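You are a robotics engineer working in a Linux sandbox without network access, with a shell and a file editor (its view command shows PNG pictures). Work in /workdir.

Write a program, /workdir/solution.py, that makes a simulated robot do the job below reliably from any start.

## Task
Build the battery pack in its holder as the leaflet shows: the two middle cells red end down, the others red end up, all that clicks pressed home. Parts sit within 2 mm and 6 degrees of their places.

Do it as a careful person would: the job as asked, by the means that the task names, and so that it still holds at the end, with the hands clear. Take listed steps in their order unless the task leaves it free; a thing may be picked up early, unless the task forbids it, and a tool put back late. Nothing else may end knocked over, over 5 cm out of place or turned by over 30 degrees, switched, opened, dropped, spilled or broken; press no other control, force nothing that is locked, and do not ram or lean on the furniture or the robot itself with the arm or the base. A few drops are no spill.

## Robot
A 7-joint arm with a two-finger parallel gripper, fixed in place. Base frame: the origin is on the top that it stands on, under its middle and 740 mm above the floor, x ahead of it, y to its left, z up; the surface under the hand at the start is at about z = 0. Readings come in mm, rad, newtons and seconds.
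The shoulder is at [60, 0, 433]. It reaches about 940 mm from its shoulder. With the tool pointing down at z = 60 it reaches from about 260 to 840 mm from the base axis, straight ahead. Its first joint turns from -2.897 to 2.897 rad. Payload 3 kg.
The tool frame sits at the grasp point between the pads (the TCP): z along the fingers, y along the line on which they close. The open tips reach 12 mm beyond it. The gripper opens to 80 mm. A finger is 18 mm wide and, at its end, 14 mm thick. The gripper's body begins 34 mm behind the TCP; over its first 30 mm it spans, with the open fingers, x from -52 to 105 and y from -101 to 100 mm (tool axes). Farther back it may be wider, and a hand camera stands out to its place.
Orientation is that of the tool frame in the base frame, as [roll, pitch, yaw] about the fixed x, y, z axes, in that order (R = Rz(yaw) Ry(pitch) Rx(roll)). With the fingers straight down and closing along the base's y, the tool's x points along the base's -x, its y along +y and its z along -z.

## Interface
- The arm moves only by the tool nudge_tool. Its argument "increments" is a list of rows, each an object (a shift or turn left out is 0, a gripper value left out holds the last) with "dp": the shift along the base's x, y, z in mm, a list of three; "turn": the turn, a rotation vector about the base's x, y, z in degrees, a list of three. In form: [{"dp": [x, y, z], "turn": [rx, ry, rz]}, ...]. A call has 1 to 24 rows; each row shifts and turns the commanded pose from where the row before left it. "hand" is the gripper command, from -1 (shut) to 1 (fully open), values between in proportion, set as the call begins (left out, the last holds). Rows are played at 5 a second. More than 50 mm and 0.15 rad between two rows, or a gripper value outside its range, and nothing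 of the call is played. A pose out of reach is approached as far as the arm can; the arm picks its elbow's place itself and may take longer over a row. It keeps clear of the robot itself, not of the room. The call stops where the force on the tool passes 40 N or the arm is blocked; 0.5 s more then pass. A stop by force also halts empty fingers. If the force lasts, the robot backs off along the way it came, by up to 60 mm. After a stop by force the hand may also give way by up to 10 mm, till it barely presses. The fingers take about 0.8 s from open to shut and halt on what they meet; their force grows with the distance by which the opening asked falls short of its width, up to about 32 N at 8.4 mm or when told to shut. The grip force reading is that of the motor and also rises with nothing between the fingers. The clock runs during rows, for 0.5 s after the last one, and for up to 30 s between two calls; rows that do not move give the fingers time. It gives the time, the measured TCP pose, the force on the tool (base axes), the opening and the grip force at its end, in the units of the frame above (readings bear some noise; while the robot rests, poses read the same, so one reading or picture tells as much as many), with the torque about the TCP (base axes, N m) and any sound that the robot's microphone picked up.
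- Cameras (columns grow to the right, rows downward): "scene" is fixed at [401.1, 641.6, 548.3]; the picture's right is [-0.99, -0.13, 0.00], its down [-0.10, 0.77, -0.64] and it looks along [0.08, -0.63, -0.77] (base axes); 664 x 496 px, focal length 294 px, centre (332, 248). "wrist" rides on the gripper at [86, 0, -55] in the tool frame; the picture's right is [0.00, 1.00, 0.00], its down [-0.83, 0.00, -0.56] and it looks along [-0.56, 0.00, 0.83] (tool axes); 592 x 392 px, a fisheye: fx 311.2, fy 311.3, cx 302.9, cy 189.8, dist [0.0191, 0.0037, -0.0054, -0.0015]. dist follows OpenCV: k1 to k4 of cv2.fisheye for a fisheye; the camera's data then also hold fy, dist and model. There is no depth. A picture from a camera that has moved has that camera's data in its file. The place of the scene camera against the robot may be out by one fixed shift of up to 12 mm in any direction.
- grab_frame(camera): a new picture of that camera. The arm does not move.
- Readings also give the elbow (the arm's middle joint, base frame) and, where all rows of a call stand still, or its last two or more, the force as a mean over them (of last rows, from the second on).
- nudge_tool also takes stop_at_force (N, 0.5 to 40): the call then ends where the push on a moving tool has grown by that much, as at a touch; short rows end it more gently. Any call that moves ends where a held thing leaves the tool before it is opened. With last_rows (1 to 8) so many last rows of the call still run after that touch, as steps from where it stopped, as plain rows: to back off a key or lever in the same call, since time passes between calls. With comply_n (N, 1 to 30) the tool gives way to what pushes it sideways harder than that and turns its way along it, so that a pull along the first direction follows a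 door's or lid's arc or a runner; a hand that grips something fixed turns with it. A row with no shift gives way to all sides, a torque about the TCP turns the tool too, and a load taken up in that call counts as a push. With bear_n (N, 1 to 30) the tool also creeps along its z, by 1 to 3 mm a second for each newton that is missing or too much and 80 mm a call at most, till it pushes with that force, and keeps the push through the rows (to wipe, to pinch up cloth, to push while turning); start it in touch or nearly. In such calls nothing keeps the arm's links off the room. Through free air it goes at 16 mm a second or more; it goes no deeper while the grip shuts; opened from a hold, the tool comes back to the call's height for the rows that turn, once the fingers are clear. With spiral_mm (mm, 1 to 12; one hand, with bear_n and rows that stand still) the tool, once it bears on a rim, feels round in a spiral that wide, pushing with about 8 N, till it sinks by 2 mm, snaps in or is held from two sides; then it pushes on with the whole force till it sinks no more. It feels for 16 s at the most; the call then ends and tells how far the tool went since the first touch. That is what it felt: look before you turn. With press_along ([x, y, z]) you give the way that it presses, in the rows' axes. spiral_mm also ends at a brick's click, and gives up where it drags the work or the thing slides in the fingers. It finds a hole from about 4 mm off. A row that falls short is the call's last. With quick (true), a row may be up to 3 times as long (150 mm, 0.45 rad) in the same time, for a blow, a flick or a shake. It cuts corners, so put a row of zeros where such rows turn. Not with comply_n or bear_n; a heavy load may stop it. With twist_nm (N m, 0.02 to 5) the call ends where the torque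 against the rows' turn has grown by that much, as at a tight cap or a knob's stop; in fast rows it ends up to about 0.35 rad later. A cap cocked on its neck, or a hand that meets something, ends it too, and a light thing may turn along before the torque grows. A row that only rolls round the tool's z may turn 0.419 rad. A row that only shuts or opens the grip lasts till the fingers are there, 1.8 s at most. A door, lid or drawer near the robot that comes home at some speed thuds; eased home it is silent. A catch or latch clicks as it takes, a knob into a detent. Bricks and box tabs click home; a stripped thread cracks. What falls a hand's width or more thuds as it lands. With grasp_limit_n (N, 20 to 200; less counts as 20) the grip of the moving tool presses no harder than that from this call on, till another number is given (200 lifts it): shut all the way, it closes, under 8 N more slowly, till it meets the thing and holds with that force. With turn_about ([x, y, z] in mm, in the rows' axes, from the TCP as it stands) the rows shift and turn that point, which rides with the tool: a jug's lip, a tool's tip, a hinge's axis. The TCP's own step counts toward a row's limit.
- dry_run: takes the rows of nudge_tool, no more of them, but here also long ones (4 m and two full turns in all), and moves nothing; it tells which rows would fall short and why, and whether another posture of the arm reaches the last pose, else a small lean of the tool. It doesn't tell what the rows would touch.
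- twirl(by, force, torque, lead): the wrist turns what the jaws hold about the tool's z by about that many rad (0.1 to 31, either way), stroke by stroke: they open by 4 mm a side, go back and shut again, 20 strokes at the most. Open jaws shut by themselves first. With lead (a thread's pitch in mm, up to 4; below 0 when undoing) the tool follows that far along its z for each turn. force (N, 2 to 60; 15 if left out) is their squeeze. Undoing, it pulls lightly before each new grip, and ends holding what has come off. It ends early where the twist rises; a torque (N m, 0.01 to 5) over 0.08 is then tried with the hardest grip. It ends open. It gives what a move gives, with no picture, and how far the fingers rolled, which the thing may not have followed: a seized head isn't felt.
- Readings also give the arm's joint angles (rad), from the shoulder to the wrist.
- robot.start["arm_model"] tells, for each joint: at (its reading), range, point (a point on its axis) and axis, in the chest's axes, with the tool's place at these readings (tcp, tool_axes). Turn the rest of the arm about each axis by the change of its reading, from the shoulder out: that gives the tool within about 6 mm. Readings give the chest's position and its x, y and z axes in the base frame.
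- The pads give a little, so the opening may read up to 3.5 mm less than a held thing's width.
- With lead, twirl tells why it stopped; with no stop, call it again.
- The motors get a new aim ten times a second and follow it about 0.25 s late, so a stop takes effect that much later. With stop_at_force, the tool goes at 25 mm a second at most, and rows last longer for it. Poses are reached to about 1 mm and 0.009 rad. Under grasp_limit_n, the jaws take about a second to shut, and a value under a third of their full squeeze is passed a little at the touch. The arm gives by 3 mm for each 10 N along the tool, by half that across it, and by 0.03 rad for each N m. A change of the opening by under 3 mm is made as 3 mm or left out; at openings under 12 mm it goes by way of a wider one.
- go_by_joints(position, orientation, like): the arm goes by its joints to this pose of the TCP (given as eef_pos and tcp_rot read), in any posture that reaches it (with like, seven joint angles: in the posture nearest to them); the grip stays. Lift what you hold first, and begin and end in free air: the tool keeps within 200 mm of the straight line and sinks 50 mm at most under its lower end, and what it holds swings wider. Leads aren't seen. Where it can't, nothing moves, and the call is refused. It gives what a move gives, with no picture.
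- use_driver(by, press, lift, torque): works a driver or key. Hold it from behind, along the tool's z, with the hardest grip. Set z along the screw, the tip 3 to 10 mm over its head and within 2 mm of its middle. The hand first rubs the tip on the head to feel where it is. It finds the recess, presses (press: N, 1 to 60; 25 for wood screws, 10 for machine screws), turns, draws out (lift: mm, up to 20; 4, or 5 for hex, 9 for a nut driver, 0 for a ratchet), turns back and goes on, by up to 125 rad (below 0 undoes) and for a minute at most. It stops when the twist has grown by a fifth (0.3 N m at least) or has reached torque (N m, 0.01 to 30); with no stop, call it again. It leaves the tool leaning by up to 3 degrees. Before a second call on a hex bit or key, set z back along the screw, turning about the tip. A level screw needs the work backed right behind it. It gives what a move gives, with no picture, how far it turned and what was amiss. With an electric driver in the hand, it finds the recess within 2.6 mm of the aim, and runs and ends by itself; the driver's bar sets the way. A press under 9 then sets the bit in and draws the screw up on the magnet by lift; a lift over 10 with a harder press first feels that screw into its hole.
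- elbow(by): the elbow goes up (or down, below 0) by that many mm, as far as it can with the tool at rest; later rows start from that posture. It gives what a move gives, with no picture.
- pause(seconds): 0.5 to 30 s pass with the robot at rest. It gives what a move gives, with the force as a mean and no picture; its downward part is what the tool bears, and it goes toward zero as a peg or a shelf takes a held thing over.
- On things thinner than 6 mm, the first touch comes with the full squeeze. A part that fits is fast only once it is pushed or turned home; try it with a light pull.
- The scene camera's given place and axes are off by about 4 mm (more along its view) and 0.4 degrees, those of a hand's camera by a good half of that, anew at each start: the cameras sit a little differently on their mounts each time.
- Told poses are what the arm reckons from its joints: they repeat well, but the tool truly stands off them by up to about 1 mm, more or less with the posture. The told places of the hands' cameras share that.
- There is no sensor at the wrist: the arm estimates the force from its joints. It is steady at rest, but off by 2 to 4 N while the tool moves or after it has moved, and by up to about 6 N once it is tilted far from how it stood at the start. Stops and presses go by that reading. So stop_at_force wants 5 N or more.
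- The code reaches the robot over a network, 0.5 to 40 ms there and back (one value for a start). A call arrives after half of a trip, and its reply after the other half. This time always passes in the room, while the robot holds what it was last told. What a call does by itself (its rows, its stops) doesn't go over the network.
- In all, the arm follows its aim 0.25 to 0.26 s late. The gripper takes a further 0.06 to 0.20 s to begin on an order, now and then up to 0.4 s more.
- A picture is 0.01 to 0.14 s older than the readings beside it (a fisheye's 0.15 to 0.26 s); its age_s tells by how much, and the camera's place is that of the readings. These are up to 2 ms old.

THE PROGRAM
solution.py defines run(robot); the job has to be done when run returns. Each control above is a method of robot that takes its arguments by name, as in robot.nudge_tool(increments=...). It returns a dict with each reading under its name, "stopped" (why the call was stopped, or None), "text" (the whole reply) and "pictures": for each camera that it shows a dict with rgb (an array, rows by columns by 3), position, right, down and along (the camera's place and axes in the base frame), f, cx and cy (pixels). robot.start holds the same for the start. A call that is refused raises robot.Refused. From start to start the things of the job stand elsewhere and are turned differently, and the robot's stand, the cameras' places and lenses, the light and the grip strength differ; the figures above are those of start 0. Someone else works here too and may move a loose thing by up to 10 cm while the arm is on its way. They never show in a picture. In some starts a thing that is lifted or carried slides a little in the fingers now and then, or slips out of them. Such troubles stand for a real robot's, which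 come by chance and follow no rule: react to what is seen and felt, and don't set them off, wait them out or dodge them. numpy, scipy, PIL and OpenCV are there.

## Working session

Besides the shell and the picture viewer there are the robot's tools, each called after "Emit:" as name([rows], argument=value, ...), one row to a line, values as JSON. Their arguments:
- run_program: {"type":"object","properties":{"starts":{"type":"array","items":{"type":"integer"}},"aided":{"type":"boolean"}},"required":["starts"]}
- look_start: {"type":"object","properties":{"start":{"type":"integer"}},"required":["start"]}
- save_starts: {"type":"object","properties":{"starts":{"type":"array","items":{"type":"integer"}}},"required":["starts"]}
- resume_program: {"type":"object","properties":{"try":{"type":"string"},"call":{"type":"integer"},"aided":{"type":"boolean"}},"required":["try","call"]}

Start 0 reads:
time_s: 0.0
eef_pos: [321.3, 363.5, 240.5]
tcp_rot: [3.141, 0.0, 3.142]
ft_force: [0.0, 0.0, 0.0]
wrist_torque: [0.0, 0.0, 0.0]
gripper_width: 80.1
gripper_force: 0.1
joint angles: [0.925, 0.061, 0.021, 2.574, -0.003, 0.506, 0.949]
elbow: [119.9, 82.1, 743.1]
chest position: [-0.1, -0.1, 433.0]
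chest axes: [[1.0, 0.0, 0.0], [0.0, 1.0, 0.0], [0.0, 0.0, 1.0]]
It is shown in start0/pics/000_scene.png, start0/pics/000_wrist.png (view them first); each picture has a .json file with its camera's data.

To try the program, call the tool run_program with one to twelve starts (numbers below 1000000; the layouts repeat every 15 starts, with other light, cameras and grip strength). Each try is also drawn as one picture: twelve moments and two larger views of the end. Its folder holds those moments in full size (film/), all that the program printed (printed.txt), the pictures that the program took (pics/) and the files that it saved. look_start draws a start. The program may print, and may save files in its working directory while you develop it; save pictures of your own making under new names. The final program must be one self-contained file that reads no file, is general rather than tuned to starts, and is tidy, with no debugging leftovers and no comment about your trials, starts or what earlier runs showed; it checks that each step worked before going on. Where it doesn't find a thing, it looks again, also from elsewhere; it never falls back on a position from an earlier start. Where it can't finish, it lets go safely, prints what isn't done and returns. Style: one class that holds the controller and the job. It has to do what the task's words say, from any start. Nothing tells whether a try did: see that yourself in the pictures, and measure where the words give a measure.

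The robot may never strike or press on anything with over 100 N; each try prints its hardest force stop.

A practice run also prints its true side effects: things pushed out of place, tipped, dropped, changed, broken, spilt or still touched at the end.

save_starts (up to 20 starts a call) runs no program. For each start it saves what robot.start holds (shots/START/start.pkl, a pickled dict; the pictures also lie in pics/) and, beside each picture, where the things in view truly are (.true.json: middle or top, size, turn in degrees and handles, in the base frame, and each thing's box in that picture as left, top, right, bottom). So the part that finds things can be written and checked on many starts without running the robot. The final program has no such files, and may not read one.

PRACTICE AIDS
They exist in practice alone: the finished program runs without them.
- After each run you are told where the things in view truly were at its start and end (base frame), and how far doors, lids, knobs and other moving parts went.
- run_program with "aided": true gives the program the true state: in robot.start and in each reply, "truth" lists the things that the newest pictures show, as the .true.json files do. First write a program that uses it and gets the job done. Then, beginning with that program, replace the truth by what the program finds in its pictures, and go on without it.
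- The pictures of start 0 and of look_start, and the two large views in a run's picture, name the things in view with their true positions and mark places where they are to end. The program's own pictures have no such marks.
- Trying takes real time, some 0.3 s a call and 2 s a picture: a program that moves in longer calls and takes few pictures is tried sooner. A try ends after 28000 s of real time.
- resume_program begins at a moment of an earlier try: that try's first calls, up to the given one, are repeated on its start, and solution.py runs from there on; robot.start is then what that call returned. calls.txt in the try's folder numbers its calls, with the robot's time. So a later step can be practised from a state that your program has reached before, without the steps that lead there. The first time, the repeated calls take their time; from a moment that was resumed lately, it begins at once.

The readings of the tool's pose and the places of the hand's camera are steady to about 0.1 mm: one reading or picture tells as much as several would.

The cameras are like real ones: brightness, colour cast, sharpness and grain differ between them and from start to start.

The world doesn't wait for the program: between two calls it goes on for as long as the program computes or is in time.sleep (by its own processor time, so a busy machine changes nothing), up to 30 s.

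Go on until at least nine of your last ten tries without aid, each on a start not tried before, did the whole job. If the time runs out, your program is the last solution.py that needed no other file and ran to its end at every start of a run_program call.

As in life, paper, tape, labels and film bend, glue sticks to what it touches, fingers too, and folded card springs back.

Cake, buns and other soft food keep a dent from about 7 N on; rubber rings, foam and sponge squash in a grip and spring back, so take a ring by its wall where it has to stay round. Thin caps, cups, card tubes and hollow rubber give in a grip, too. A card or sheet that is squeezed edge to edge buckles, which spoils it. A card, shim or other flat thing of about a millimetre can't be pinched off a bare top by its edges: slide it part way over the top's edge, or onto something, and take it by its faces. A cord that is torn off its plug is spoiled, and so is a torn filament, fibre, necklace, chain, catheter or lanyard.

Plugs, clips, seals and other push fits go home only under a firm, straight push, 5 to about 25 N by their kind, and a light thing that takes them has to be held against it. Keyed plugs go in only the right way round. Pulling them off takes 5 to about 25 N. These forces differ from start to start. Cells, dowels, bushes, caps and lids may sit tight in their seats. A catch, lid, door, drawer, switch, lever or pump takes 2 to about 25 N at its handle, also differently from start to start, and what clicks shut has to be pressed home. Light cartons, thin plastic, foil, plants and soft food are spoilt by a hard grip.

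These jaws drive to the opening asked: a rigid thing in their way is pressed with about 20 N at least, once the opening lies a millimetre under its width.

```bash
cd /workdir; ls -laR . | head -50; cat start0/pics/*.json; nproc; free -g; python3 -c "import cv2, scipy, numpy; print(cv2.__version__, scipy.__version__, numpy.__version__)"; python3 --version; pip list 2>/dev/null
```

```text
.:
total 16
drwxr-xr-x  4 agent agent 4096 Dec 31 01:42 .
drwxr-xr-x 22 root  root  4096 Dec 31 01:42 ..
drwxr-xr-x  2 agent agent 4096 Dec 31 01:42 pics
drwxr-xr-x  3 agent agent 4096 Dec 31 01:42 start0

./pics:
total 8
drwxr-xr-x 2 agent agent 4096 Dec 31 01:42 .
drwxr-xr-x 4 agent agent 4096 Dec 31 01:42 ..

./start0:
total 12
drwxr-xr-x 3 agent agent 4096 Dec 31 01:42 .
drwxr-xr-x 4 agent agent 4096 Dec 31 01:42 ..
drwxr-xr-x 2 agent agent 4096 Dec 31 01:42 pics

./start0/pics:
total 848
drwxr-xr-x 2 agent agent   4096 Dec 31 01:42 .
drwxr-xr-x 3 agent agent   4096 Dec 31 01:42 ..
-rw-r--r-- 1 agent agent    195 Jan  1  1970 000_scene.json
-rw-r--r-- 1 agent agent 537078 Jan  1  1970 000_scene.png
-rw-r--r-- 1 agent agent    269 Jan  1  1970 000_wrist.json
-rw-r--r-- 1 agent agent 308356 Jan  1  1970 000_wrist.png
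{"position": [401.1, 641.6, 548.3], "right": [-0.9915, -0.1302, 0.0], "down": [-0.1005, 0.7651, -0.636], "along": [0.0828, -0.6306, -0.7717], "f": 293.9, "cx": 332.0, "cy": 248.0, "age_s": 0.045}{"position": [237.3, 363.4, 294.1], "right": [-0.0004, 1.0, 0.0004], "down": [0.8262, 0.0002, 0.5634], "along": [0.5634, 0.0006, -0.8262], "f": 311.2, "cx": 302.9, "cy": 189.8, "fy": 311.3, "dist": [0.0191, 0.0037, -0.0054, -0.0015], "model": "fisheye", "age_s": 0.224}2
               total        used        free      shared  buff/cache   available
Mem:               3           0           3           0           0           3
Swap:              0           0           0
4.12.0 1.16.1 2.3.5
Python 3.13.15
```

View /workdir/start0/pics/000_scene.png

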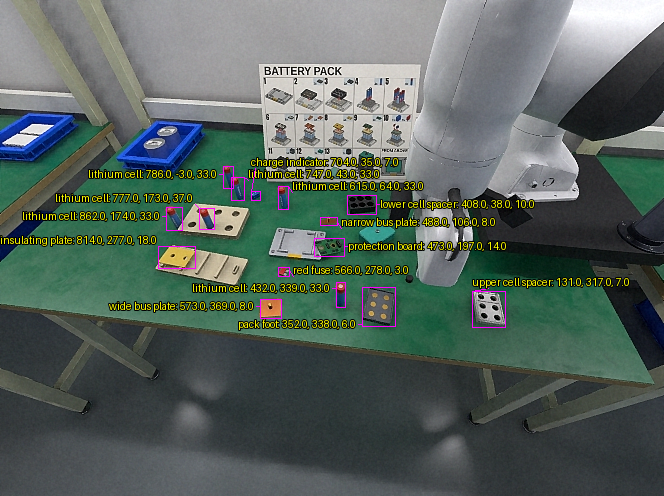

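View /workdir/start0/pics/000_wrist.png

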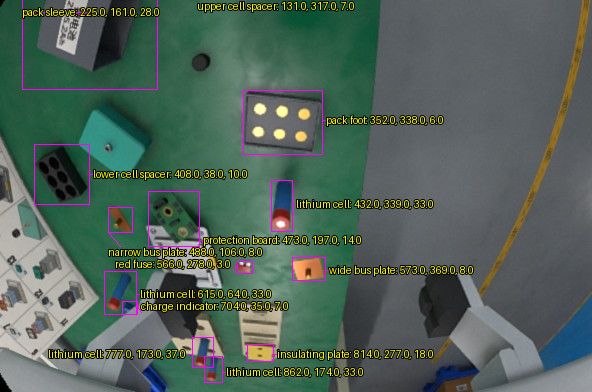

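Emit:
save_starts(starts=[0,1,2,3,4,5,6,7,8,9,10,11,12,13,14])

```text
shots/0: start.pkl, pics/000_scene.true.json, pics/000_wrist.true.json
shots/1: start.pkl, pics/000_scene.true.json, pics/000_wrist.true.json
shots/2: start.pkl, pics/000_scene.true.json, pics/000_wrist.true.json
shots/3: start.pkl, pics/000_scene.true.json, pics/000_wrist.true.json
shots/4: start.pkl, pics/000_scene.true.json, pics/000_wrist.true.json
shots/5: start.pkl, pics/000_scene.true.json, pics/000_wrist.true.json
shots/6: start.pkl, pics/000_scene.true.json, pics/000_wrist.true.json
shots/7: start.pkl, pics/000_scene.true.json, pics/000_wrist.true.json
shots/8: start.pkl, pics/000_scene.true.json, pics/000_wrist.true.json
shots/9: start.pkl, pics/000_scene.true.json, pics/000_wrist.true.json
shots/10: start.pkl, pics/000_scene.true.json, pics/000_wrist.true.json
shots/11: start.pkl, pics/000_scene.true.json, pics/000_wrist.true.json
shots/12: start.pkl, pics/000_scene.true.json, pics/000_wrist.true.json
shots/13: start.pkl, pics/000_scene.true.json, pics/000_wrist.true.json
shots/14: start.pkl, pics/000_scene.true.json, pics/000_wrist.true.json
```

```bash
cd /workdir; ls -R shots/0; cat shots/0/pics/000_scene.true.json; echo; cat shots/0/pics/000_wrist.true.json; python3 -c "
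import pickle
d=pickle.load(open('shots/0/start.pkl','rb'))
for k,v in d.items():
    if k=='pictures':
        for c,p in v.items(): print(c,{a:(b.shape if a=='rgb' else b) for a,b in p.items()})
    else: print(k,v)
"
```

```text
shots/0:
pics
start.pkl

shots/0/pics:
000_scene.json
000_scene.png
000_scene.true.json
000_wrist.json
000_wrist.png
000_wrist.true.json
{"time_s": 0.0, "things": [{"name": "pack foot", "centre": [352.0, 338.0, 6.0], "size": [74.0, 56.0, 11.0], "yaw": -97.0, "tilt": 0, "foot_top_z": [0.0, 11.0], "box": [362, 287, 395, 326]}, {"name": "lower cell spacer", "centre": [408.0, 38.0, 10.0], "size": [68.0, 50.0, 20.0], "yaw": 15.0, "tilt": 0, "foot_top_z": [0.0, 20.0], "box": [347, 195, 376, 214]}, {"name": "lithium cell", "centre": [862.0, 174.0, 33.0], "size": [18.0, 18.0, 65.0], "yaw": -168.0, "tilt": 0, "foot_top_z": [0.0, 65.0], "box": [166, 207, 182, 230]}, {"name": "lithium cell", "centre": [786.0, -3.0, 33.0], "size": [18.0, 18.0, 65.0], "yaw": 28.0, "tilt": 0, "foot_top_z": [0.0, 65.0], "box": [223, 166, 233, 188]}, {"name": "lithium cell", "centre": [777.0, 173.0, 37.0], "size": [18.0, 18.0, 65.0], "yaw": 146.0, "tilt": 0, "foot_top_z": [4.0, 69.0], "box": [199, 208, 214, 229]}, {"name": "lithium cell", "centre": [615.0, 64.0, 33.0], "size": [18.0, 18.0, 65.0], "yaw": 169.0, "tilt": 0, "foot_top_z": [0.0, 65.0], "box": [278, 186, 288, 209]}, {"name": "lithium cell", "centre": [432.0, 339.0, 33.0], "size": [18.0, 18.0, 65.0], "yaw": 39.0, "tilt": 0, "foot_top_z": [0.0, 65.0], "box": [336, 282, 345, 307]}, {"name": "lithium cell", "centre": [747.0, 43.0, 33.0], "size": [18.0, 18.0, 65.0], "yaw": -130.0, "tilt": 0, "foot_top_z": [0.0, 65.0], "box": [231, 177, 244, 200]}, {"name": "upper cell spacer", "centre": [131.0, 317.0, 7.0], "size": [68.0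, 50.0, 14.0], "yaw": -93.0, "tilt": 0, "foot_top_z": [0.0, 14.0], "box": [472, 291, 505, 327]}, {"name": "wide bus plate", "centre": [573.0, 369.0, 8.0], "size": [40.0, 43.0, 16.0], "yaw": -78.0, "tilt": 0, "foot_top_z": [0.0, 16.0], "box": [260, 299, 281, 318]}, {"name": "narrow bus plate", "centre": [488.0, 106.0, 8.0], "size": [18.0, 43.0, 16.0], "yaw": 104.0, "tilt": 0, "foot_top_z": [0.0, 16.0], "box": [320, 217, 337, 225]}, {"name": "insulating plate", "centre": [814.0, 277.0, 18.0], "size": [66.0, 48.0, 3.0], "yaw": 174.0, "tilt": 0, "foot_top_z": [16.0, 19.0], "box": [158, 246, 195, 268]}, {"name": "protection board", "centre": [473.0, 197.0, 14.0], "size": [62.0, 44.0, 10.0], "yaw": 32.0, "tilt": 15, "foot_top_z": [0.0, 28.0], "box": [314, 238, 344, 256]}, {"name": "red fuse", "centre": [566.0, 278.0, 3.0], "size": [5.0, 19.0, 18.0], "yaw": 165.0, "tilt": 90, "foot_top_z": [0.0, 5.0], "box": [278, 267, 289, 276]}, {"name": "charge indicator", "centre": [704.0, 35.0, 7.0], "size": [12.0, 23.0, 14.0], "yaw": -36.0, "tilt": 0, "foot_top_z": [0.0, 14.0], "box": [251, 191, 260, 200]}, {"name": "pack sleeve", "centre": [225.0, 161.0, 28.0], "size": [74.0, 56.0, 73.0], "yaw": 151.0, "tilt": 90, "foot_top_z": [0.0, 56.0]}]}
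{"time_s": 0.0, "things": [{"name": "pack foot", "centre": [352.0, 338.0, 6.0], "size": [74.0, 56.0, 11.0], "yaw": -97.0, "tilt": 0, "foot_top_z": [0.0, 11.0], "box": [243, 90, 322, 154]}, {"name": "lower cell spacer", "centre": [408.0, 38.0, 10.0], "size": [68.0, 50.0, 20.0], "yaw": 15.0, "tilt": 0, "foot_top_z": [0.0, 20.0], "box": [34, 144, 89, 204]}, {"name": "lithium cell", "centre": [862.0, 174.0, 33.0], "size": [18.0, 18.0, 65.0], "yaw": -168.0, "tilt": 0, "foot_top_z": [0.0, 65.0], "box": [204, 356, 222, 382]}, {"name": "lithium cell", "centre": [786.0, -3.0, 33.0], "size": [18.0, 18.0, 65.0], "yaw": 28.0, "tilt": 0, "foot_top_z": [0.0, 65.0]}, {"name": "lithium cell", "centre": [777.0, 173.0, 37.0], "size": [18.0, 18.0, 65.0], "yaw": 146.0, "tilt": 0, "foot_top_z": [4.0, 69.0], "box": [192, 337, 213, 367]}, {"name": "lithium cell", "centre": [615.0, 64.0, 33.0], "size": [18.0, 18.0, 65.0], "yaw": 169.0, "tilt": 0, "foot_top_z": [0.0, 65.0], "box": [104, 271, 136, 314]}, {"name": "lithium cell", "centre": [432.0, 339.0, 33.0], "size": [18.0, 18.0, 65.0], "yaw": 39.0, "tilt": 0, "foot_top_z": [0.0, 65.0], "box": [271, 180, 292, 231]}, {"name": "lithium cell", "centre": [747.0, 43.0, 33.0], "size": [18.0, 18.0, 65.0], "yaw": -130.0, "tilt": 0, "foot_top_z": [0.0, 65.0]}, {"name": "upper cell spacer", "centre": [131.0, 317.0, 7.0], "size": [68.0, 50.0, 14.0], "yaw": -93.0, "tilt": 0, "foot_top_z": [0.0, 14.0], "box": [197, -136, 294, -72]}, {"name": "wide bus plate", "centre": [573.0, 369.0, 8.0], "size": [40.0, 43.0, 16.0], "yaw": -78.0, "tilt": 0, "foot_top_z": [0.0, 16.0], "box": [292, 257, 325, 280]}, {"name": "narrow bus plate", "centre": [488.0, 106.0, 8.0], "size": [18.0, 43.0, 16.0], "yaw": 104.0, "tilt": 0, "foot_top_z": [0.0, 16.0], "box": [108, 207, 132,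 232]}, {"name": "insulating plate", "centre": [814.0, 277.0, 18.0], "size": [66.0, 48.0, 3.0], "yaw": 174.0, "tilt": 0, "foot_top_z": [16.0, 19.0], "box": [247, 344, 273, 361]}, {"name": "protection board", "centre": [473.0, 197.0, 14.0], "size": [62.0, 44.0, 10.0], "yaw": 32.0, "tilt": 15, "foot_top_z": [0.0, 28.0], "box": [148, 191, 199, 246]}, {"name": "red fuse", "centre": [566.0, 278.0, 3.0], "size": [5.0, 19.0, 18.0], "yaw": 165.0, "tilt": 90, "foot_top_z": [0.0, 5.0], "box": [237, 261, 252, 273]}, {"name": "charge indicator", "centre": [704.0, 35.0, 7.0], "size": [12.0, 23.0, 14.0], "yaw": -36.0, "tilt": 0, "foot_top_z": [0.0, 14.0], "box": [122, 301, 137, 314]}, {"name": "pack sleeve", "centre": [225.0, 161.0, 28.0], "size": [74.0, 56.0, 73.0], "yaw": 151.0, "tilt": 90, "foot_top_z": [0.0, 56.0], "box": [22, -60, 157, 89]}]}stopped None
text time_s: 0.0
eef_pos: [321.3, 363.5, 240.5]
tcp_rot: [3.141, 0.0, 3.142]
ft_force: [0.0, 0.0, 0.0]
wrist_torque: [0.0, 0.0, 0.0]
gripper_width: 80.1
gripper_force: 0.1
joint angles: [0.925, 0.061, 0.021, 2.574, -0.003, 0.506, 0.949]
elbow: [119.9, 82.1, 743.1]
chest position: [-0.1, -0.1, 433.0]
chest axes: [[1.0, 0.0, 0.0], [0.0, 1.0, 0.0], [0.0, 0.0, 1.0]]
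time_s 0.0
eef_pos [321.3, 363.5, 240.5]
tcp_rot [3.141, 0.0, 3.142]
ft_force [0.0, 0.0, 0.0]
wrist_torque [0.0, 0.0, 0.0]
gripper_width 80.1
gripper_force 0.1
joint angles [0.925, 0.061, 0.021, 2.574, -0.003, 0.506, 0.949]
elbow [119.9, 82.1, 743.1]
chest position [-0.1, -0.1, 433.0]
chest axes [[1.0, 0.0, 0.0], [0.0, 1.0, 0.0], [0.0, 0.0, 1.0]]
scene {'position': array([401.1, 641.6, 548.3]), 'right': array([-0.9915, -0.1302,  0.    ]), 'down': array([-0.1005,  0.7651, -0.636 ]), 'along': array([ 0.0828, -0.6306, -0.7717]), 'f': 293.9, 'cx': 332.0, 'cy': 248.0, 'age_s': 0.045, 'rgb': (496, 664, 3)}
wrist {'position': array([237.3, 363.4, 294.1]), 'right': array([-4.e-04,  1.e+00,  4.e-04]), 'down': array([8.262e-01, 2.000e-04, 5.634e-01]), 'along': array([ 5.634e-01,  6.000e-04, -8.262e-01]), 'f': 311.2, 'cx': 302.9, 'cy': 189.8, 'fy': 311.3, 'dist': array([ 0.0191,  0.0037, -0.0054, -0.0015]), 'model': 'fisheye', 'age_s': 0.224, 'rgb': (392, 592, 3)}
arm_model {'at': [0.92572, 0.06056, 0.02164, 2.57523, -0.00279, 0.5058, 0.95016], 'range': [[-2.86234, 2.86234], [-1.72788, 1.72788], [-2.86234, 2.86234], [0.10472, 3.03687], [-2.86234, 2.86234], [-0.57596, 3.12414], [-3.64774, 2.07694]], 'point': [[60.0, 0.0, 0.0], [60.0, 0.0, 0.0], [71.5, 15.3, 315.5], [119.6, 82.2, 310.5], [270.0, 292.0, 14.5], [270.0, 292.0, 14.5], [321.2, 363.6, -92.5]], 'axis': [[0.0, 0.0, 1.0], [-0.7991, 0.6012, 0.0], [0.0364, 0.0484, 0.9982], [-0.8119, 0.5838, 0.0013], [0.2819, 0.3941, -0.8748], [-0.8133, 0.5818, 0.0], [0.0, 0.0, -1.0]], 'slides': [False, False, False, False, False, False, False], 'tcp': [321.2, 363.6, -192.5], 'tool_axes': [[-1.0, 0.0004, 0.0], [0.0004, 1.0, 0.0], [0.0, 0.0, -1.0]]}
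```

```bash
cd /workdir; python3 -c "
import cv2,numpy as np
im=cv2.imread('shots/0/pics/000_scene.png')
c=im[55:185,250:430]
cv2.imwrite('/tmp/a.png',cv2.resize(c,None,fx=7,fy=7,interpolation=cv2.INTER_CUBIC))
c=im[150:340,140:520]
cv2.imwrite('/tmp/b.png',cv2.resize(c,None,fx=4,fy=4,interpolation=cv2.INTER_CUBIC))
"; python3 - <<'E'
import json
for s in range(15):
    print('---',s)
    seen=set()
    for c in ['scene','wrist']:
        for t in json.load(open(f'/workdir/shots/{s}/pics/000_{c}.true.json'))['things']:
            k=(t['name'],tuple(t['centre']))
            if k in seen: continue
            seen.add(k)
            print(f"{t['name'][:18]:18s}",[int(x) for x in t['centre']],int(t['yaw']),t['tilt'],[int(x) for x in t['foot_top_z']], {k:v for k,v in t.items() if k not in('name','centre','size','yaw','tilt','foot_top_z','box')} or '')
E
```

```text
--- 0
pack foot          [352, 338, 6] -97 0 [0, 11] 
lower cell spacer  [408, 38, 10] 15 0 [0, 20] 
lithium cell       [862, 174, 33] -168 0 [0, 65] 
lithium cell       [786, -3, 33] 28 0 [0, 65] 
lithium cell       [777, 173, 37] 146 0 [4, 69] 
lithium cell       [615, 64, 33] 169 0 [0, 65] 
lithium cell       [432, 339, 33] 39 0 [0, 65] 
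lithium cell       [747, 43, 33] -130 0 [0, 65] 
upper cell spacer  [131, 317, 7] -93 0 [0, 14] 
wide bus plate     [573, 369, 8] -78 0 [0, 16] 
narrow bus plate   [488, 106, 8] 104 0 [0, 16] 
insulating plate   [814, 277, 18] 174 0 [16, 19] 
protection board   [473, 197, 14] 32 15 [0, 28] 
red fuse           [566, 278, 3] 165 90 [0, 5] 
charge indicator   [704, 35, 7] -36 0 [0, 14] 
pack sleeve        [225, 161, 28] 151 90 [0, 56] 
--- 1
pack foot          [628, -116, 6] 77 0 [0, 11] 
lower cell spacer  [725, 196, 10] 10 0 [0, 20] 
lithium cell       [236, 83, 37] 47 0 [4, 69] 
lithium cell       [271, 254, 33] 156 0 [0, 65] 
lithium cell       [282, 97, 37] -17 0 [4, 69] 
lithium cell       [267, 146, 37] -7 0 [4, 69] 
lithium cell       [423, -80, 33] -41 0 [0, 65] 
lithium cell       [467, 173, 33] 16 0 [0, 65] 
upper cell spacer  [877, 122, 7] -14 0 [0, 14] 
wide bus plate     [512, -116, 8] -157 0 [0, 16] 
narrow bus plate   [797, -28, 8] -49 0 [0, 16] 
insulating plate   [225, -3, 18] -1 0 [16, 19] 
protection board   [468, 59, 21] 170 10 [10, 32] 
red fuse           [587, -13, 3] -18 90 [0, 5] 
charge indicator   [393, 267, 7] 112 0 [0, 14] 
pack sleeve        [567, 174, 28] -39 90 [0, 56] 
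--- 2
pack foot          [475, -2, 6] 173 0 [0, 11] 
lower cell spacer  [212, -45, 10] 36 0 [0, 20] 
lithium cell       [905, -96, 33] -93 0 [0, 65] 
lithium cell       [802, -189, 37] -167 0 [4, 69] 
lithium cell       [754, -136, 37] 145 0 [4, 69] 
lithium cell       [753, -301, 33] 80 0 [0, 65] 
lithium cell       [643, -120, 33] -35 0 [0, 65] 
lithium cell       [546, -284, 33] 165 0 [0, 65] 
upper cell spacer  [95, -221, 7] -82 0 [0, 14] 
wide bus plate     [694, -283, 8] -175 0 [0, 16] 
narrow bus plate   [203, -282, 8] 156 0 [0, 16] 
insulating plate   [811, -47, 18] 168 0 [16, 19] 
protection board   [855, -249, 5] 72 0 [0, 10] 
red fuse           [596, -212, 3] 159 90 [0, 5] 
charge indicator   [406, -100, 7] 53 0 [0, 14] 
pack sleeve        [349, 36, 28] -126 90 [0, 56] 
--- 3
pack foot          [430, 286, 6] 76 0 [0, 11] 
lower cell spacer  [322, 363, 10] -170 0 [0, 20] 
lithium cell       [885, 101, 33] -148 0 [0, 65] 
lithium cell       [677, -32, 33] -98 0 [0, 65] 
lithium cell       [659, 151, 33] 43 0 [0, 65] 
lithium cell       [745, 104, 37] 156 0 [4, 69] 
lithium cell       [566, 87, 33] 50 0 [0, 65] 
lithium cell       [609, 68, 33] -77 0 [0, 65] 
upper cell spacer  [175, 334, 7] 15 0 [0, 14] 
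wide bus plate     [572, 342, 8] -149 0 [0, 16] 
narrow bus plate   [316, 207, 8] -70 0 [0, 16] 
insulating plate   [812, 287, 18] -168 0 [16, 19] 
protection board   [414, 288, 15] -148 6 [6, 24] 
red fuse           [454, 68, 14] -54 90 [11, 16] 
charge indicator   [569, 42, 7] 65 0 [0, 14] 
pack sleeve        [231, 36, 28] -98 90 [0, 56] 
--- 4
pack foot          [434, 328, 6] -145 0 [0, 11] 
lower cell spacer  [567, 360, 10] -24 0 [0, 20] 
lithium cell       [830, 144, 37] -168 0 [4, 69] 
lithium cell       [688, 37, 33] -83 0 [0, 65] 
lithium cell       [785, 159, 37] 129 0 [4, 69] 
lithium cell       [602, 28, 33] -172 0 [0, 65] 
lithium cell       [454, 215, 33] 156 0 [0, 65] 
lithium cell       [645, 81, 33] -94 0 [0, 65] 
upper cell spacer  [164, 329, 7] 25 0 [0, 14] 
wide bus plate     [376, 193, 8] 158 0 [0, 16] 
narrow bus plate   [290, 39, 8] -31 0 [0, 16] 
insulating plate   [811, 289, 18] 153 0 [16, 19] 
protection board   [550, 99, 5] -72 0 [0, 10] 
red fuse           [543, 289, 3] -36 90 [0, 5] 
charge indicator   [594, 265, 7] 118 0 [0, 14] 
pack sleeve        [282, 297, 28] 115 90 [0, 56] 
--- 5
pack foot          [680, -171, 6] 169 0 [0, 11] 
lower cell spacer  [413, -155, 10] -54 0 [0, 20] 
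lithium cell       [761, -466, 33] -99 0 [0, 65] 
lithium cell       [499, -453, 33] -106 0 [0, 65] 
lithium cell       [647, -313, 33] 130 0 [0, 65] 
lithium cell       [549, -530, 33] -129 0 [0, 65] 
lithium cell       [581, -196, 33] 107 0 [0, 65] 
lithium cell       [383, -267, 33] -73 0 [0, 65] 
upper cell spacer  [283, 95, 7] 139 0 [0, 14] 
wide bus plate     [231, -140, 8] -46 0 [0, 16] 
narrow bus plate   [539, -88, 8] 18 0 [0, 16] 
insulating plate   [815, -352, 18] 135 0 [16, 19] 
protection board   [464, -357, 5] 16 0 [0, 10] 
red fuse           [468, -226, 13] 113 90 [10, 15] 
charge indicator   [658, -553, 7] 179 0 [0, 14] 
pack sleeve        [272, -58, 28] 155 90 [0, 56] 
--- 6
pack foot          [651, -42, 6] -30 0 [0, 11] 
lower cell spacer  [548, -99, 10] -27 0 [0, 20] 
lithium cell       [292, -136, 33] 109 0 [0, 65] 
lithium cell       [209, 245, 33] 30 0 [0, 65] 
lithium cell       [332, -131, 33] -62 0 [0, 65] 
lithium cell       [325, 228, 33] 109 0 [0, 65] 
lithium cell       [451, -76, 33] 8 0 [0, 65] 
lithium cell       [394, 223, 33] -82 0 [0, 65] 
upper cell spacer  [878, 153, 7] -142 0 [0, 14] 
wide bus plate     [560, 168, 8] 62 0 [0, 16] 
narrow bus plate   [464, 141, 8] 16 0 [0, 16] 
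insulating plate   [228, -7, 18] 3 0 [16, 19] 
protection board   [580, 204, 6] -117 2 [0, 12] 
red fuse           [647, -61, 11] 60 87 [5, 17] 
charge indicator   [195, 95, 7] 41 0 [0, 14] 
pack sleeve        [876, -45, 28] -176 90 [0, 56] 
--- 7
pack foot          [550, 51, 6] -93 0 [0, 11] 
lower cell spacer  [242, 16, 10] -53 0 [0, 20] 
lithium cell       [818, -131, 33] -51 0 [0, 65] 
lithium cell       [907, -96, 33] 129 0 [0, 65] 
lithium cell       [707, -160, 37] 140 0 [4, 69] 
lithium cell       [701, -212, 37] 150 0 [4, 69] 
lithium cell       [542, -239, 33] -124 0 [0, 65] 
lithium cell       [738, -284, 33] 61 0 [0, 65] 
upper cell spacer  [137, -205, 7] 50 0 [0, 14] 
wide bus plate     [439, -194, 8] 114 0 [0, 16] 
narrow bus plate   [442, 45, 8] -46 0 [0, 16] 
insulating plate   [809, -40, 18] -180 0 [16, 19] 
protection board   [579, 39, 16] -169 18 [0, 32] 
red fuse           [551, -145, 13] -93 90 [10, 15] 
charge indicator   [452, -47, 7] 103 0 [0, 14] 
pack sleeve        [260, -154, 28] -174 90 [0, 56] 
--- 8
pack foot          [598, -502, 6] 97 0 [0, 11] 
lower cell spacer  [776, -327, 10] 63 0 [0, 20] 
lithium cell       [272, -121, 33] -15 0 [0, 65] 
lithium cell       [405, -6, 33] -127 0 [0, 65] 
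lithium cell       [315, -104, 37] -77 0 [4, 69] 
lithium cell       [350, -66, 37] -67 0 [4, 69] 
lithium cell       [328, -414, 33] 50 0 [0, 65] 
lithium cell       [486, -141, 33] 151 0 [0, 65] 
upper cell spacer  [400, -432, 7] -133 0 [0, 14] 
wide bus plate     [539, -286, 8] 17 0 [0, 16] 
narrow bus plate   [419, -176, 8] -19 0 [0, 16] 
insulating plate   [199, -142, 18] -45 0 [16, 19] 
protection board   [348, -266, 13] -110 21 [0, 25] 
red fuse           [290, -325, 3] -71 90 [0, 5] 
charge indicator   [507, -449, 7] -99 0 [0, 14] 
pack sleeve        [700, -553, 28] 35 90 [0, 56] 
--- 9
pack foot          [442, 72, 6] -66 0 [0, 11] 
lower cell spacer  [372, -34, 10] 16 0 [0, 20] 
lithium cell       [695, -423, 33] -12 0 [0, 65] 
lithium cell       [585, -573, 33] -150 0 [0, 65] 
lithium cell       [594, -293, 33] -153 0 [0, 65] 
lithium cell       [480, -396, 33] -74 0 [0, 65] 
lithium cell       [511, -145, 33] 24 0 [0, 65] 
lithium cell       [433, -320, 33] 35 0 [0, 65] 
upper cell spacer  [284, 108, 7] -45 0 [0, 14] 
wide bus plate     [247, -65, 8] 26 0 [0, 16] 
narrow bus plate   [182, -34, 8] 142 0 [0, 16] 
insulating plate   [774, -280, 18] 127 0 [16, 19] 
protection board   [589, -154, 5] -54 0 [0, 10] 
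red fuse           [517, -264, 13] -89 90 [10, 15] 
charge indicator   [381, -249, 7] -163 0 [0, 14] 
pack sleeve        [317, -153, 28] -113 90 [0, 56] 
--- 10
pack foot          [334, -330, 6] -136 0 [0, 11] 
lower cell spacer  [579, -423, 10] -23 0 [0, 20] 
lithium cell       [296, -105, 37] -4 0 [4, 69] 
lithium cell       [372, 55, 33] 130 0 [0, 65] 
lithium cell       [336, -132, 37] -68 0 [4, 69] 
lithium cell       [365, -89, 37] -58 0 [4, 69] 
lithium cell       [225, -309, 33] -139 0 [0, 65] 
lithium cell       [558, -267, 33] 128 0 [0, 65] 
upper cell spacer  [451, -512, 7] 45 0 [0, 14] 
wide bus plate     [466, -175, 8] 28 0 [0, 16] 
narrow bus plate   [599, -334, 8] 48 0 [0, 16] 
insulating plate   [154, -138, 18] -43 0 [16, 19] 
protection board   [330, -414, 5] -19 0 [0, 10] 
red fuse           [383, -10, 3] 73 90 [0, 5] 
charge indicator   [491, -407, 7] -128 0 [0, 14] 
pack sleeve        [721, -378, 28] -141 90 [0, 56] 
--- 11
pack foot          [281, -85, 6] -140 0 [0, 11] 
lower cell spacer  [533, -90, 10] 167 0 [0, 20] 
lithium cell       [712, -505, 33] 4 0 [0, 65] 
lithium cell       [622, -565, 33] 26 0 [0, 65] 
lithium cell       [540, -334, 33] -151 0 [0, 65] 
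lithium cell       [450, -413, 33] 85 0 [0, 65] 
lithium cell       [620, -238, 33] 8 0 [0, 65] 
lithium cell       [363, -360, 33] 44 0 [0, 65] 
upper cell spacer  [249, 150, 7] 132 0 [0, 14] 
wide bus plate     [342, -186, 8] 12 0 [0, 16] 
narrow bus plate   [697, -225, 8] 141 0 [0, 16] 
insulating plate   [758, -423, 18] 136 0 [16, 19] 
protection board   [431, -124, 5] 120 0 [0, 10] 
red fuse           [492, -324, 3] -62 90 [0, 5] 
charge indicator   [644, -132, 7] 103 0 [0, 14] 
pack sleeve        [206, -171, 28] 94 90 [0, 56] 
--- 12
pack foot          [339, -22, 6] 49 0 [0, 11] 
lower cell spacer  [615, -124, 10] -129 0 [0, 20] 
lithium cell       [631, -566, 33] -160 0 [0, 65] 
lithium cell       [698, -527, 33] 34 0 [0, 65] 
lithium cell       [645, -249, 33] 50 0 [0, 65] 
lithium cell       [531, -367, 33] 104 0 [0, 65] 
lithium cell       [647, -192, 33] 166 0 [0, 65] 
lithium cell       [490, -399, 33] 27 0 [0, 65] 
upper cell spacer  [271, 99, 7] -54 0 [0, 14] 
wide bus plate     [209, -97, 8] 89 0 [0, 16] 
narrow bus plate   [442, -102, 8] -137 0 [0, 16] 
insulating plate   [762, -414, 18] 136 0 [16, 19] 
protection board   [567, -286, 19] -26 21 [1, 37] 
red fuse           [761, -251, 3] -44 90 [0, 5] 
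charge indicator   [552, -160, 7] -103 0 [0, 14] 
pack sleeve        [494, -41, 28] 147 90 [0, 56] 
--- 13
pack foot          [651, -582, 6] -151 0 [0, 11] 
lower cell spacer  [546, -628, 10] -138 0 [0, 20] 
lithium cell       [270, -122, 33] 81 0 [0, 65] 
lithium cell       [335, 72, 33] 30 0 [0, 65] 
lithium cell       [318, -114, 37] -79 0 [4, 69] 
lithium cell       [381, -23, 33] -35 0 [0, 65] 
lithium cell       [349, -439, 33] -127 0 [0, 65] 
lithium cell       [491, -228, 33] -3 0 [0, 65] 
upper cell spacer  [474, -424, 7] -122 0 [0, 14] 
wide bus plate     [401, -386, 8] -95 0 [0, 16] 
narrow bus plate   [711, -301, 8] 4 0 [0, 16] 
insulating plate   [216, -172, 18] -58 0 [16, 19] 
protection board   [517, -298, 10] 67 15 [0, 21] 
red fuse           [333, -284, 6] 5 48 [-2, 14] 
charge indicator   [475, -117, 7] 147 0 [0, 14] 
pack sleeve        [659, -429, 28] 152 90 [0, 56] 
--- 14
pack foot          [257, 150, 6] 177 0 [0, 11] 
lower cell spacer  [373, 181, 10] -134 0 [0, 20] 
lithium cell       [867, 135, 33] -170 0 [0, 65] 
lithium cell       [827, 26, 33] -145 0 [0, 65] 
lithium cell       [734, 153, 37] 151 0 [4, 69] 
lithium cell       [772, 9, 33] 162 0 [0, 65] 
lithium cell       [613, 126, 33] 125 0 [0, 65] 
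lithium cell       [681, 28, 33] -82 0 [0, 65] 
upper cell spacer  [391, 314, 7] -78 0 [0, 14] 
wide bus plate     [457, 208, 8] 81 0 [0, 16] 
narrow bus plate   [490, 72, 8] -24 0 [0, 16] 
insulating plate   [839, 257, 18] 175 0 [16, 19] 
protection board   [595, 59, 5] 164 0 [0, 10] 
red fuse           [584, 294, 3] 168 90 [0, 5] 
charge indicator   [700, 370, 7] 158 0 [0, 14] 
pack sleeve        [284, 47, 28] -108 90 [0, 56] 
```

View /tmp/a.png

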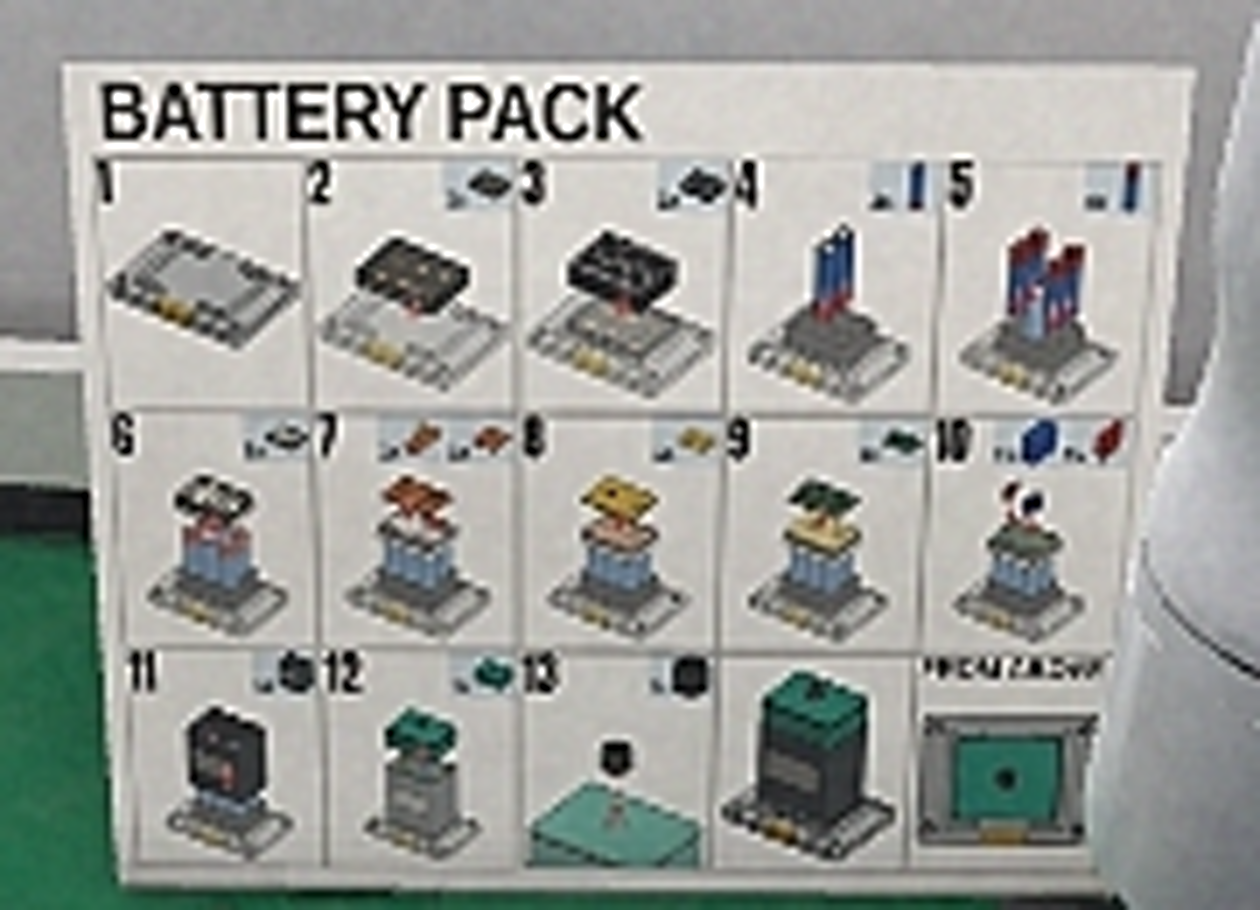

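View /tmp/b.png

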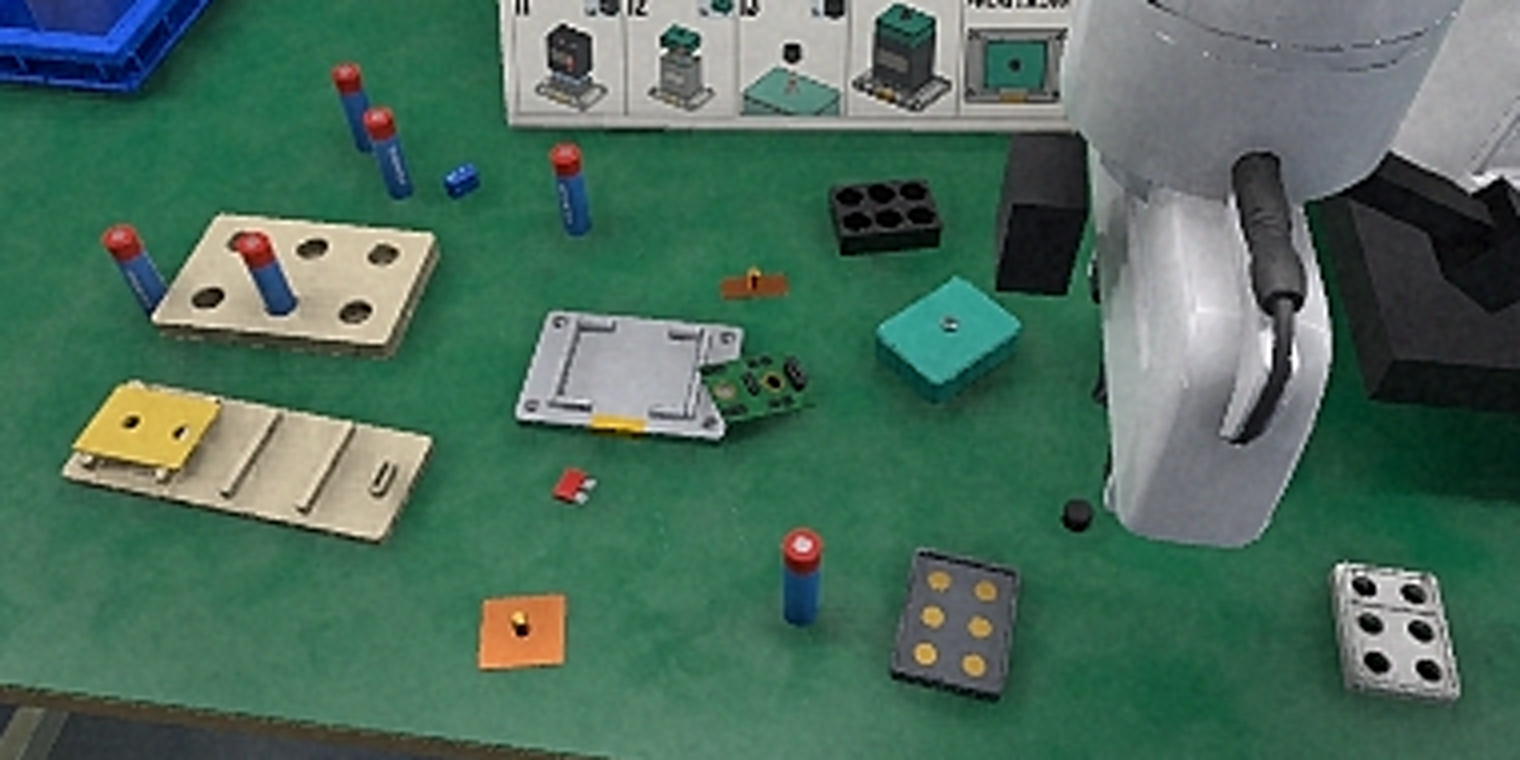

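```bash
cd /workdir; python3 -c "
import cv2,numpy as np
for g in range(3):
    ims=[cv2.imread(f'shots/{s}/pics/000_scene.png') for s in range(g*6,min(15,g*6+6))]
    while len(ims)<6: ims.append(ims[0]*0)
    cv2.imwrite(f'/tmp/m{g}.png',np.vstack([np.hstack(ims[:3]),np.hstack(ims[3:])]))
import pickle
for s in range(15):
    d=pickle.load(open(f'shots/{s}/start.pkl','rb'))
    p=d['pictures']['scene'];w=d['pictures']['wrist']
    print(s,d['eef_pos'],d['tcp_rot'],p['position'],p['along'],p['f'],p['rgb'].shape,w['f'],w['cx'],w['cy'],w['rgb'].shape, d['chest position'])
"
```

```text
0 [321.3, 363.5, 240.5] [3.141, 0.0, 3.142] [401.1 641.6 548.3] [ 0.0828 -0.6306 -0.7717] 293.9 (496, 664, 3) 311.2 302.9 189.8 (392, 592, 3) [-0.1, -0.1, 433.0]
1 [408.2, -261.5, 310.7] [3.141, -0.002, -3.14] [  59.9 -644.4  556.5] [ 0.75    0.4202 -0.5109] 250.4 (496, 664, 3) 311.2 302.9 189.8 (392, 592, 3) [-0.1, 0.1, 433.1]
2 [437.5, -195.5, 339.1] [3.141, 0.0, -3.14] [ 401.4 -491.1  548.8] [ 0.1064  0.6701 -0.7346] 325.2 (496, 664, 3) 311.2 302.9 189.8 (392, 592, 3) [0.1, 0.0, 433.0]
3 [500.0, 251.7, 244.3] [-3.141, 0.0, 3.141] [ 58.4 497.3 553.9] [ 0.6377 -0.1977 -0.7445] 299.5 (496, 664, 3) 311.2 302.9 189.8 (392, 592, 3) [-0.2, 0.0, 433.1]
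4 [433.8, 353.4, 319.8] [-3.14, 0.0, 3.142] [ 57.  494.8 548.6] [ 0.529  -0.3894 -0.754 ] 253.8 (496, 664, 3) 311.2 302.9 189.8 (392, 592, 3) [0.1, 0.0, 433.1]
5 [554.9, -73.0, 239.2] [-3.14, 0.0, 3.14] [ 225.8 -493.1  548.8] [ 0.4321  0.522  -0.7354] 333.3 (496, 664, 3) 311.2 302.9 189.8 (392, 592, 3) [0.1, 0.1, 433.0]
6 [429.8, -224.9, 313.2] [3.141, 0.0, -3.141] [ 221.1 -638.   552.5] [ 0.0836  0.904  -0.4194] 344.8 (496, 664, 3) 311.2 302.9 189.8 (392, 592, 3) [0.0, -0.1, 433.0]
7 [442.8, -240.7, 280.4] [-3.141, 0.0, -3.139] [226.3 495.5 712.6] [ 0.4787 -0.3403 -0.8093] 262.0 (496, 664, 3) 311.2 302.9 189.8 (392, 592, 3) [-0.0, -0.1, 432.9]
8 [481.1, 61.4, 260.4] [-3.141, 0.0, -3.141] [  58.6 -498.   713.5] [ 0.6523  0.1536 -0.7422] 342.5 (496, 664, 3) 311.2 302.9 189.8 (392, 592, 3) [-0.1, 0.0, 433.0]
9 [441.8, 134.5, 248.2] [-3.141, 0.0, -3.141] [ 401.2 -494.1  706.7] [ 0.0933  0.4417 -0.8923] 282.2 (496, 664, 3) 311.2 302.9 189.8 (392, 592, 3) [0.1, 0.0, 433.2]
10 [320.0, -367.2, 274.5] [-3.142, 0.0, -3.141] [ 402.  -642.5  547.8] [ 0.1498  0.5661 -0.8106] 286.8 (496, 664, 3) 311.2 302.9 189.8 (392, 592, 3) [-0.1, 0.0, 433.2]
11 [337.0, -250.3, 329.2] [3.141, 0.0, 3.141] [397.6 639.4 550.9] [-0.1794 -0.8022 -0.5694] 330.2 (496, 664, 3) 311.2 302.9 189.8 (392, 592, 3) [-0.0, -0.0, 433.0]
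12 [271.6, -373.9, 281.1] [-3.14, 0.002, 3.14] [216.3 490.9 554.9] [-0.2769 -0.6893 -0.6695] 248.1 (496, 664, 3) 311.2 302.9 189.8 (392, 592, 3) [-0.0, -0.0, 432.8]
13 [430.3, -224.7, 283.7] [3.142, 0.0, -3.141] [  56.9 -500.4  707.2] [ 0.5255 -0.0266 -0.8504] 279.3 (496, 664, 3) 311.2 302.9 189.8 (392, 592, 3) [-0.0, 0.0, 433.1]
14 [486.7, 276.1, 286.0] [3.142, 0.0, -3.14] [ 58.7 641.4 553.3] [ 0.6579 -0.6442 -0.3901] 278.6 (496, 664, 3) 311.2 302.9 189.8 (392, 592, 3) [0.0, 0.0, 432.8]
```

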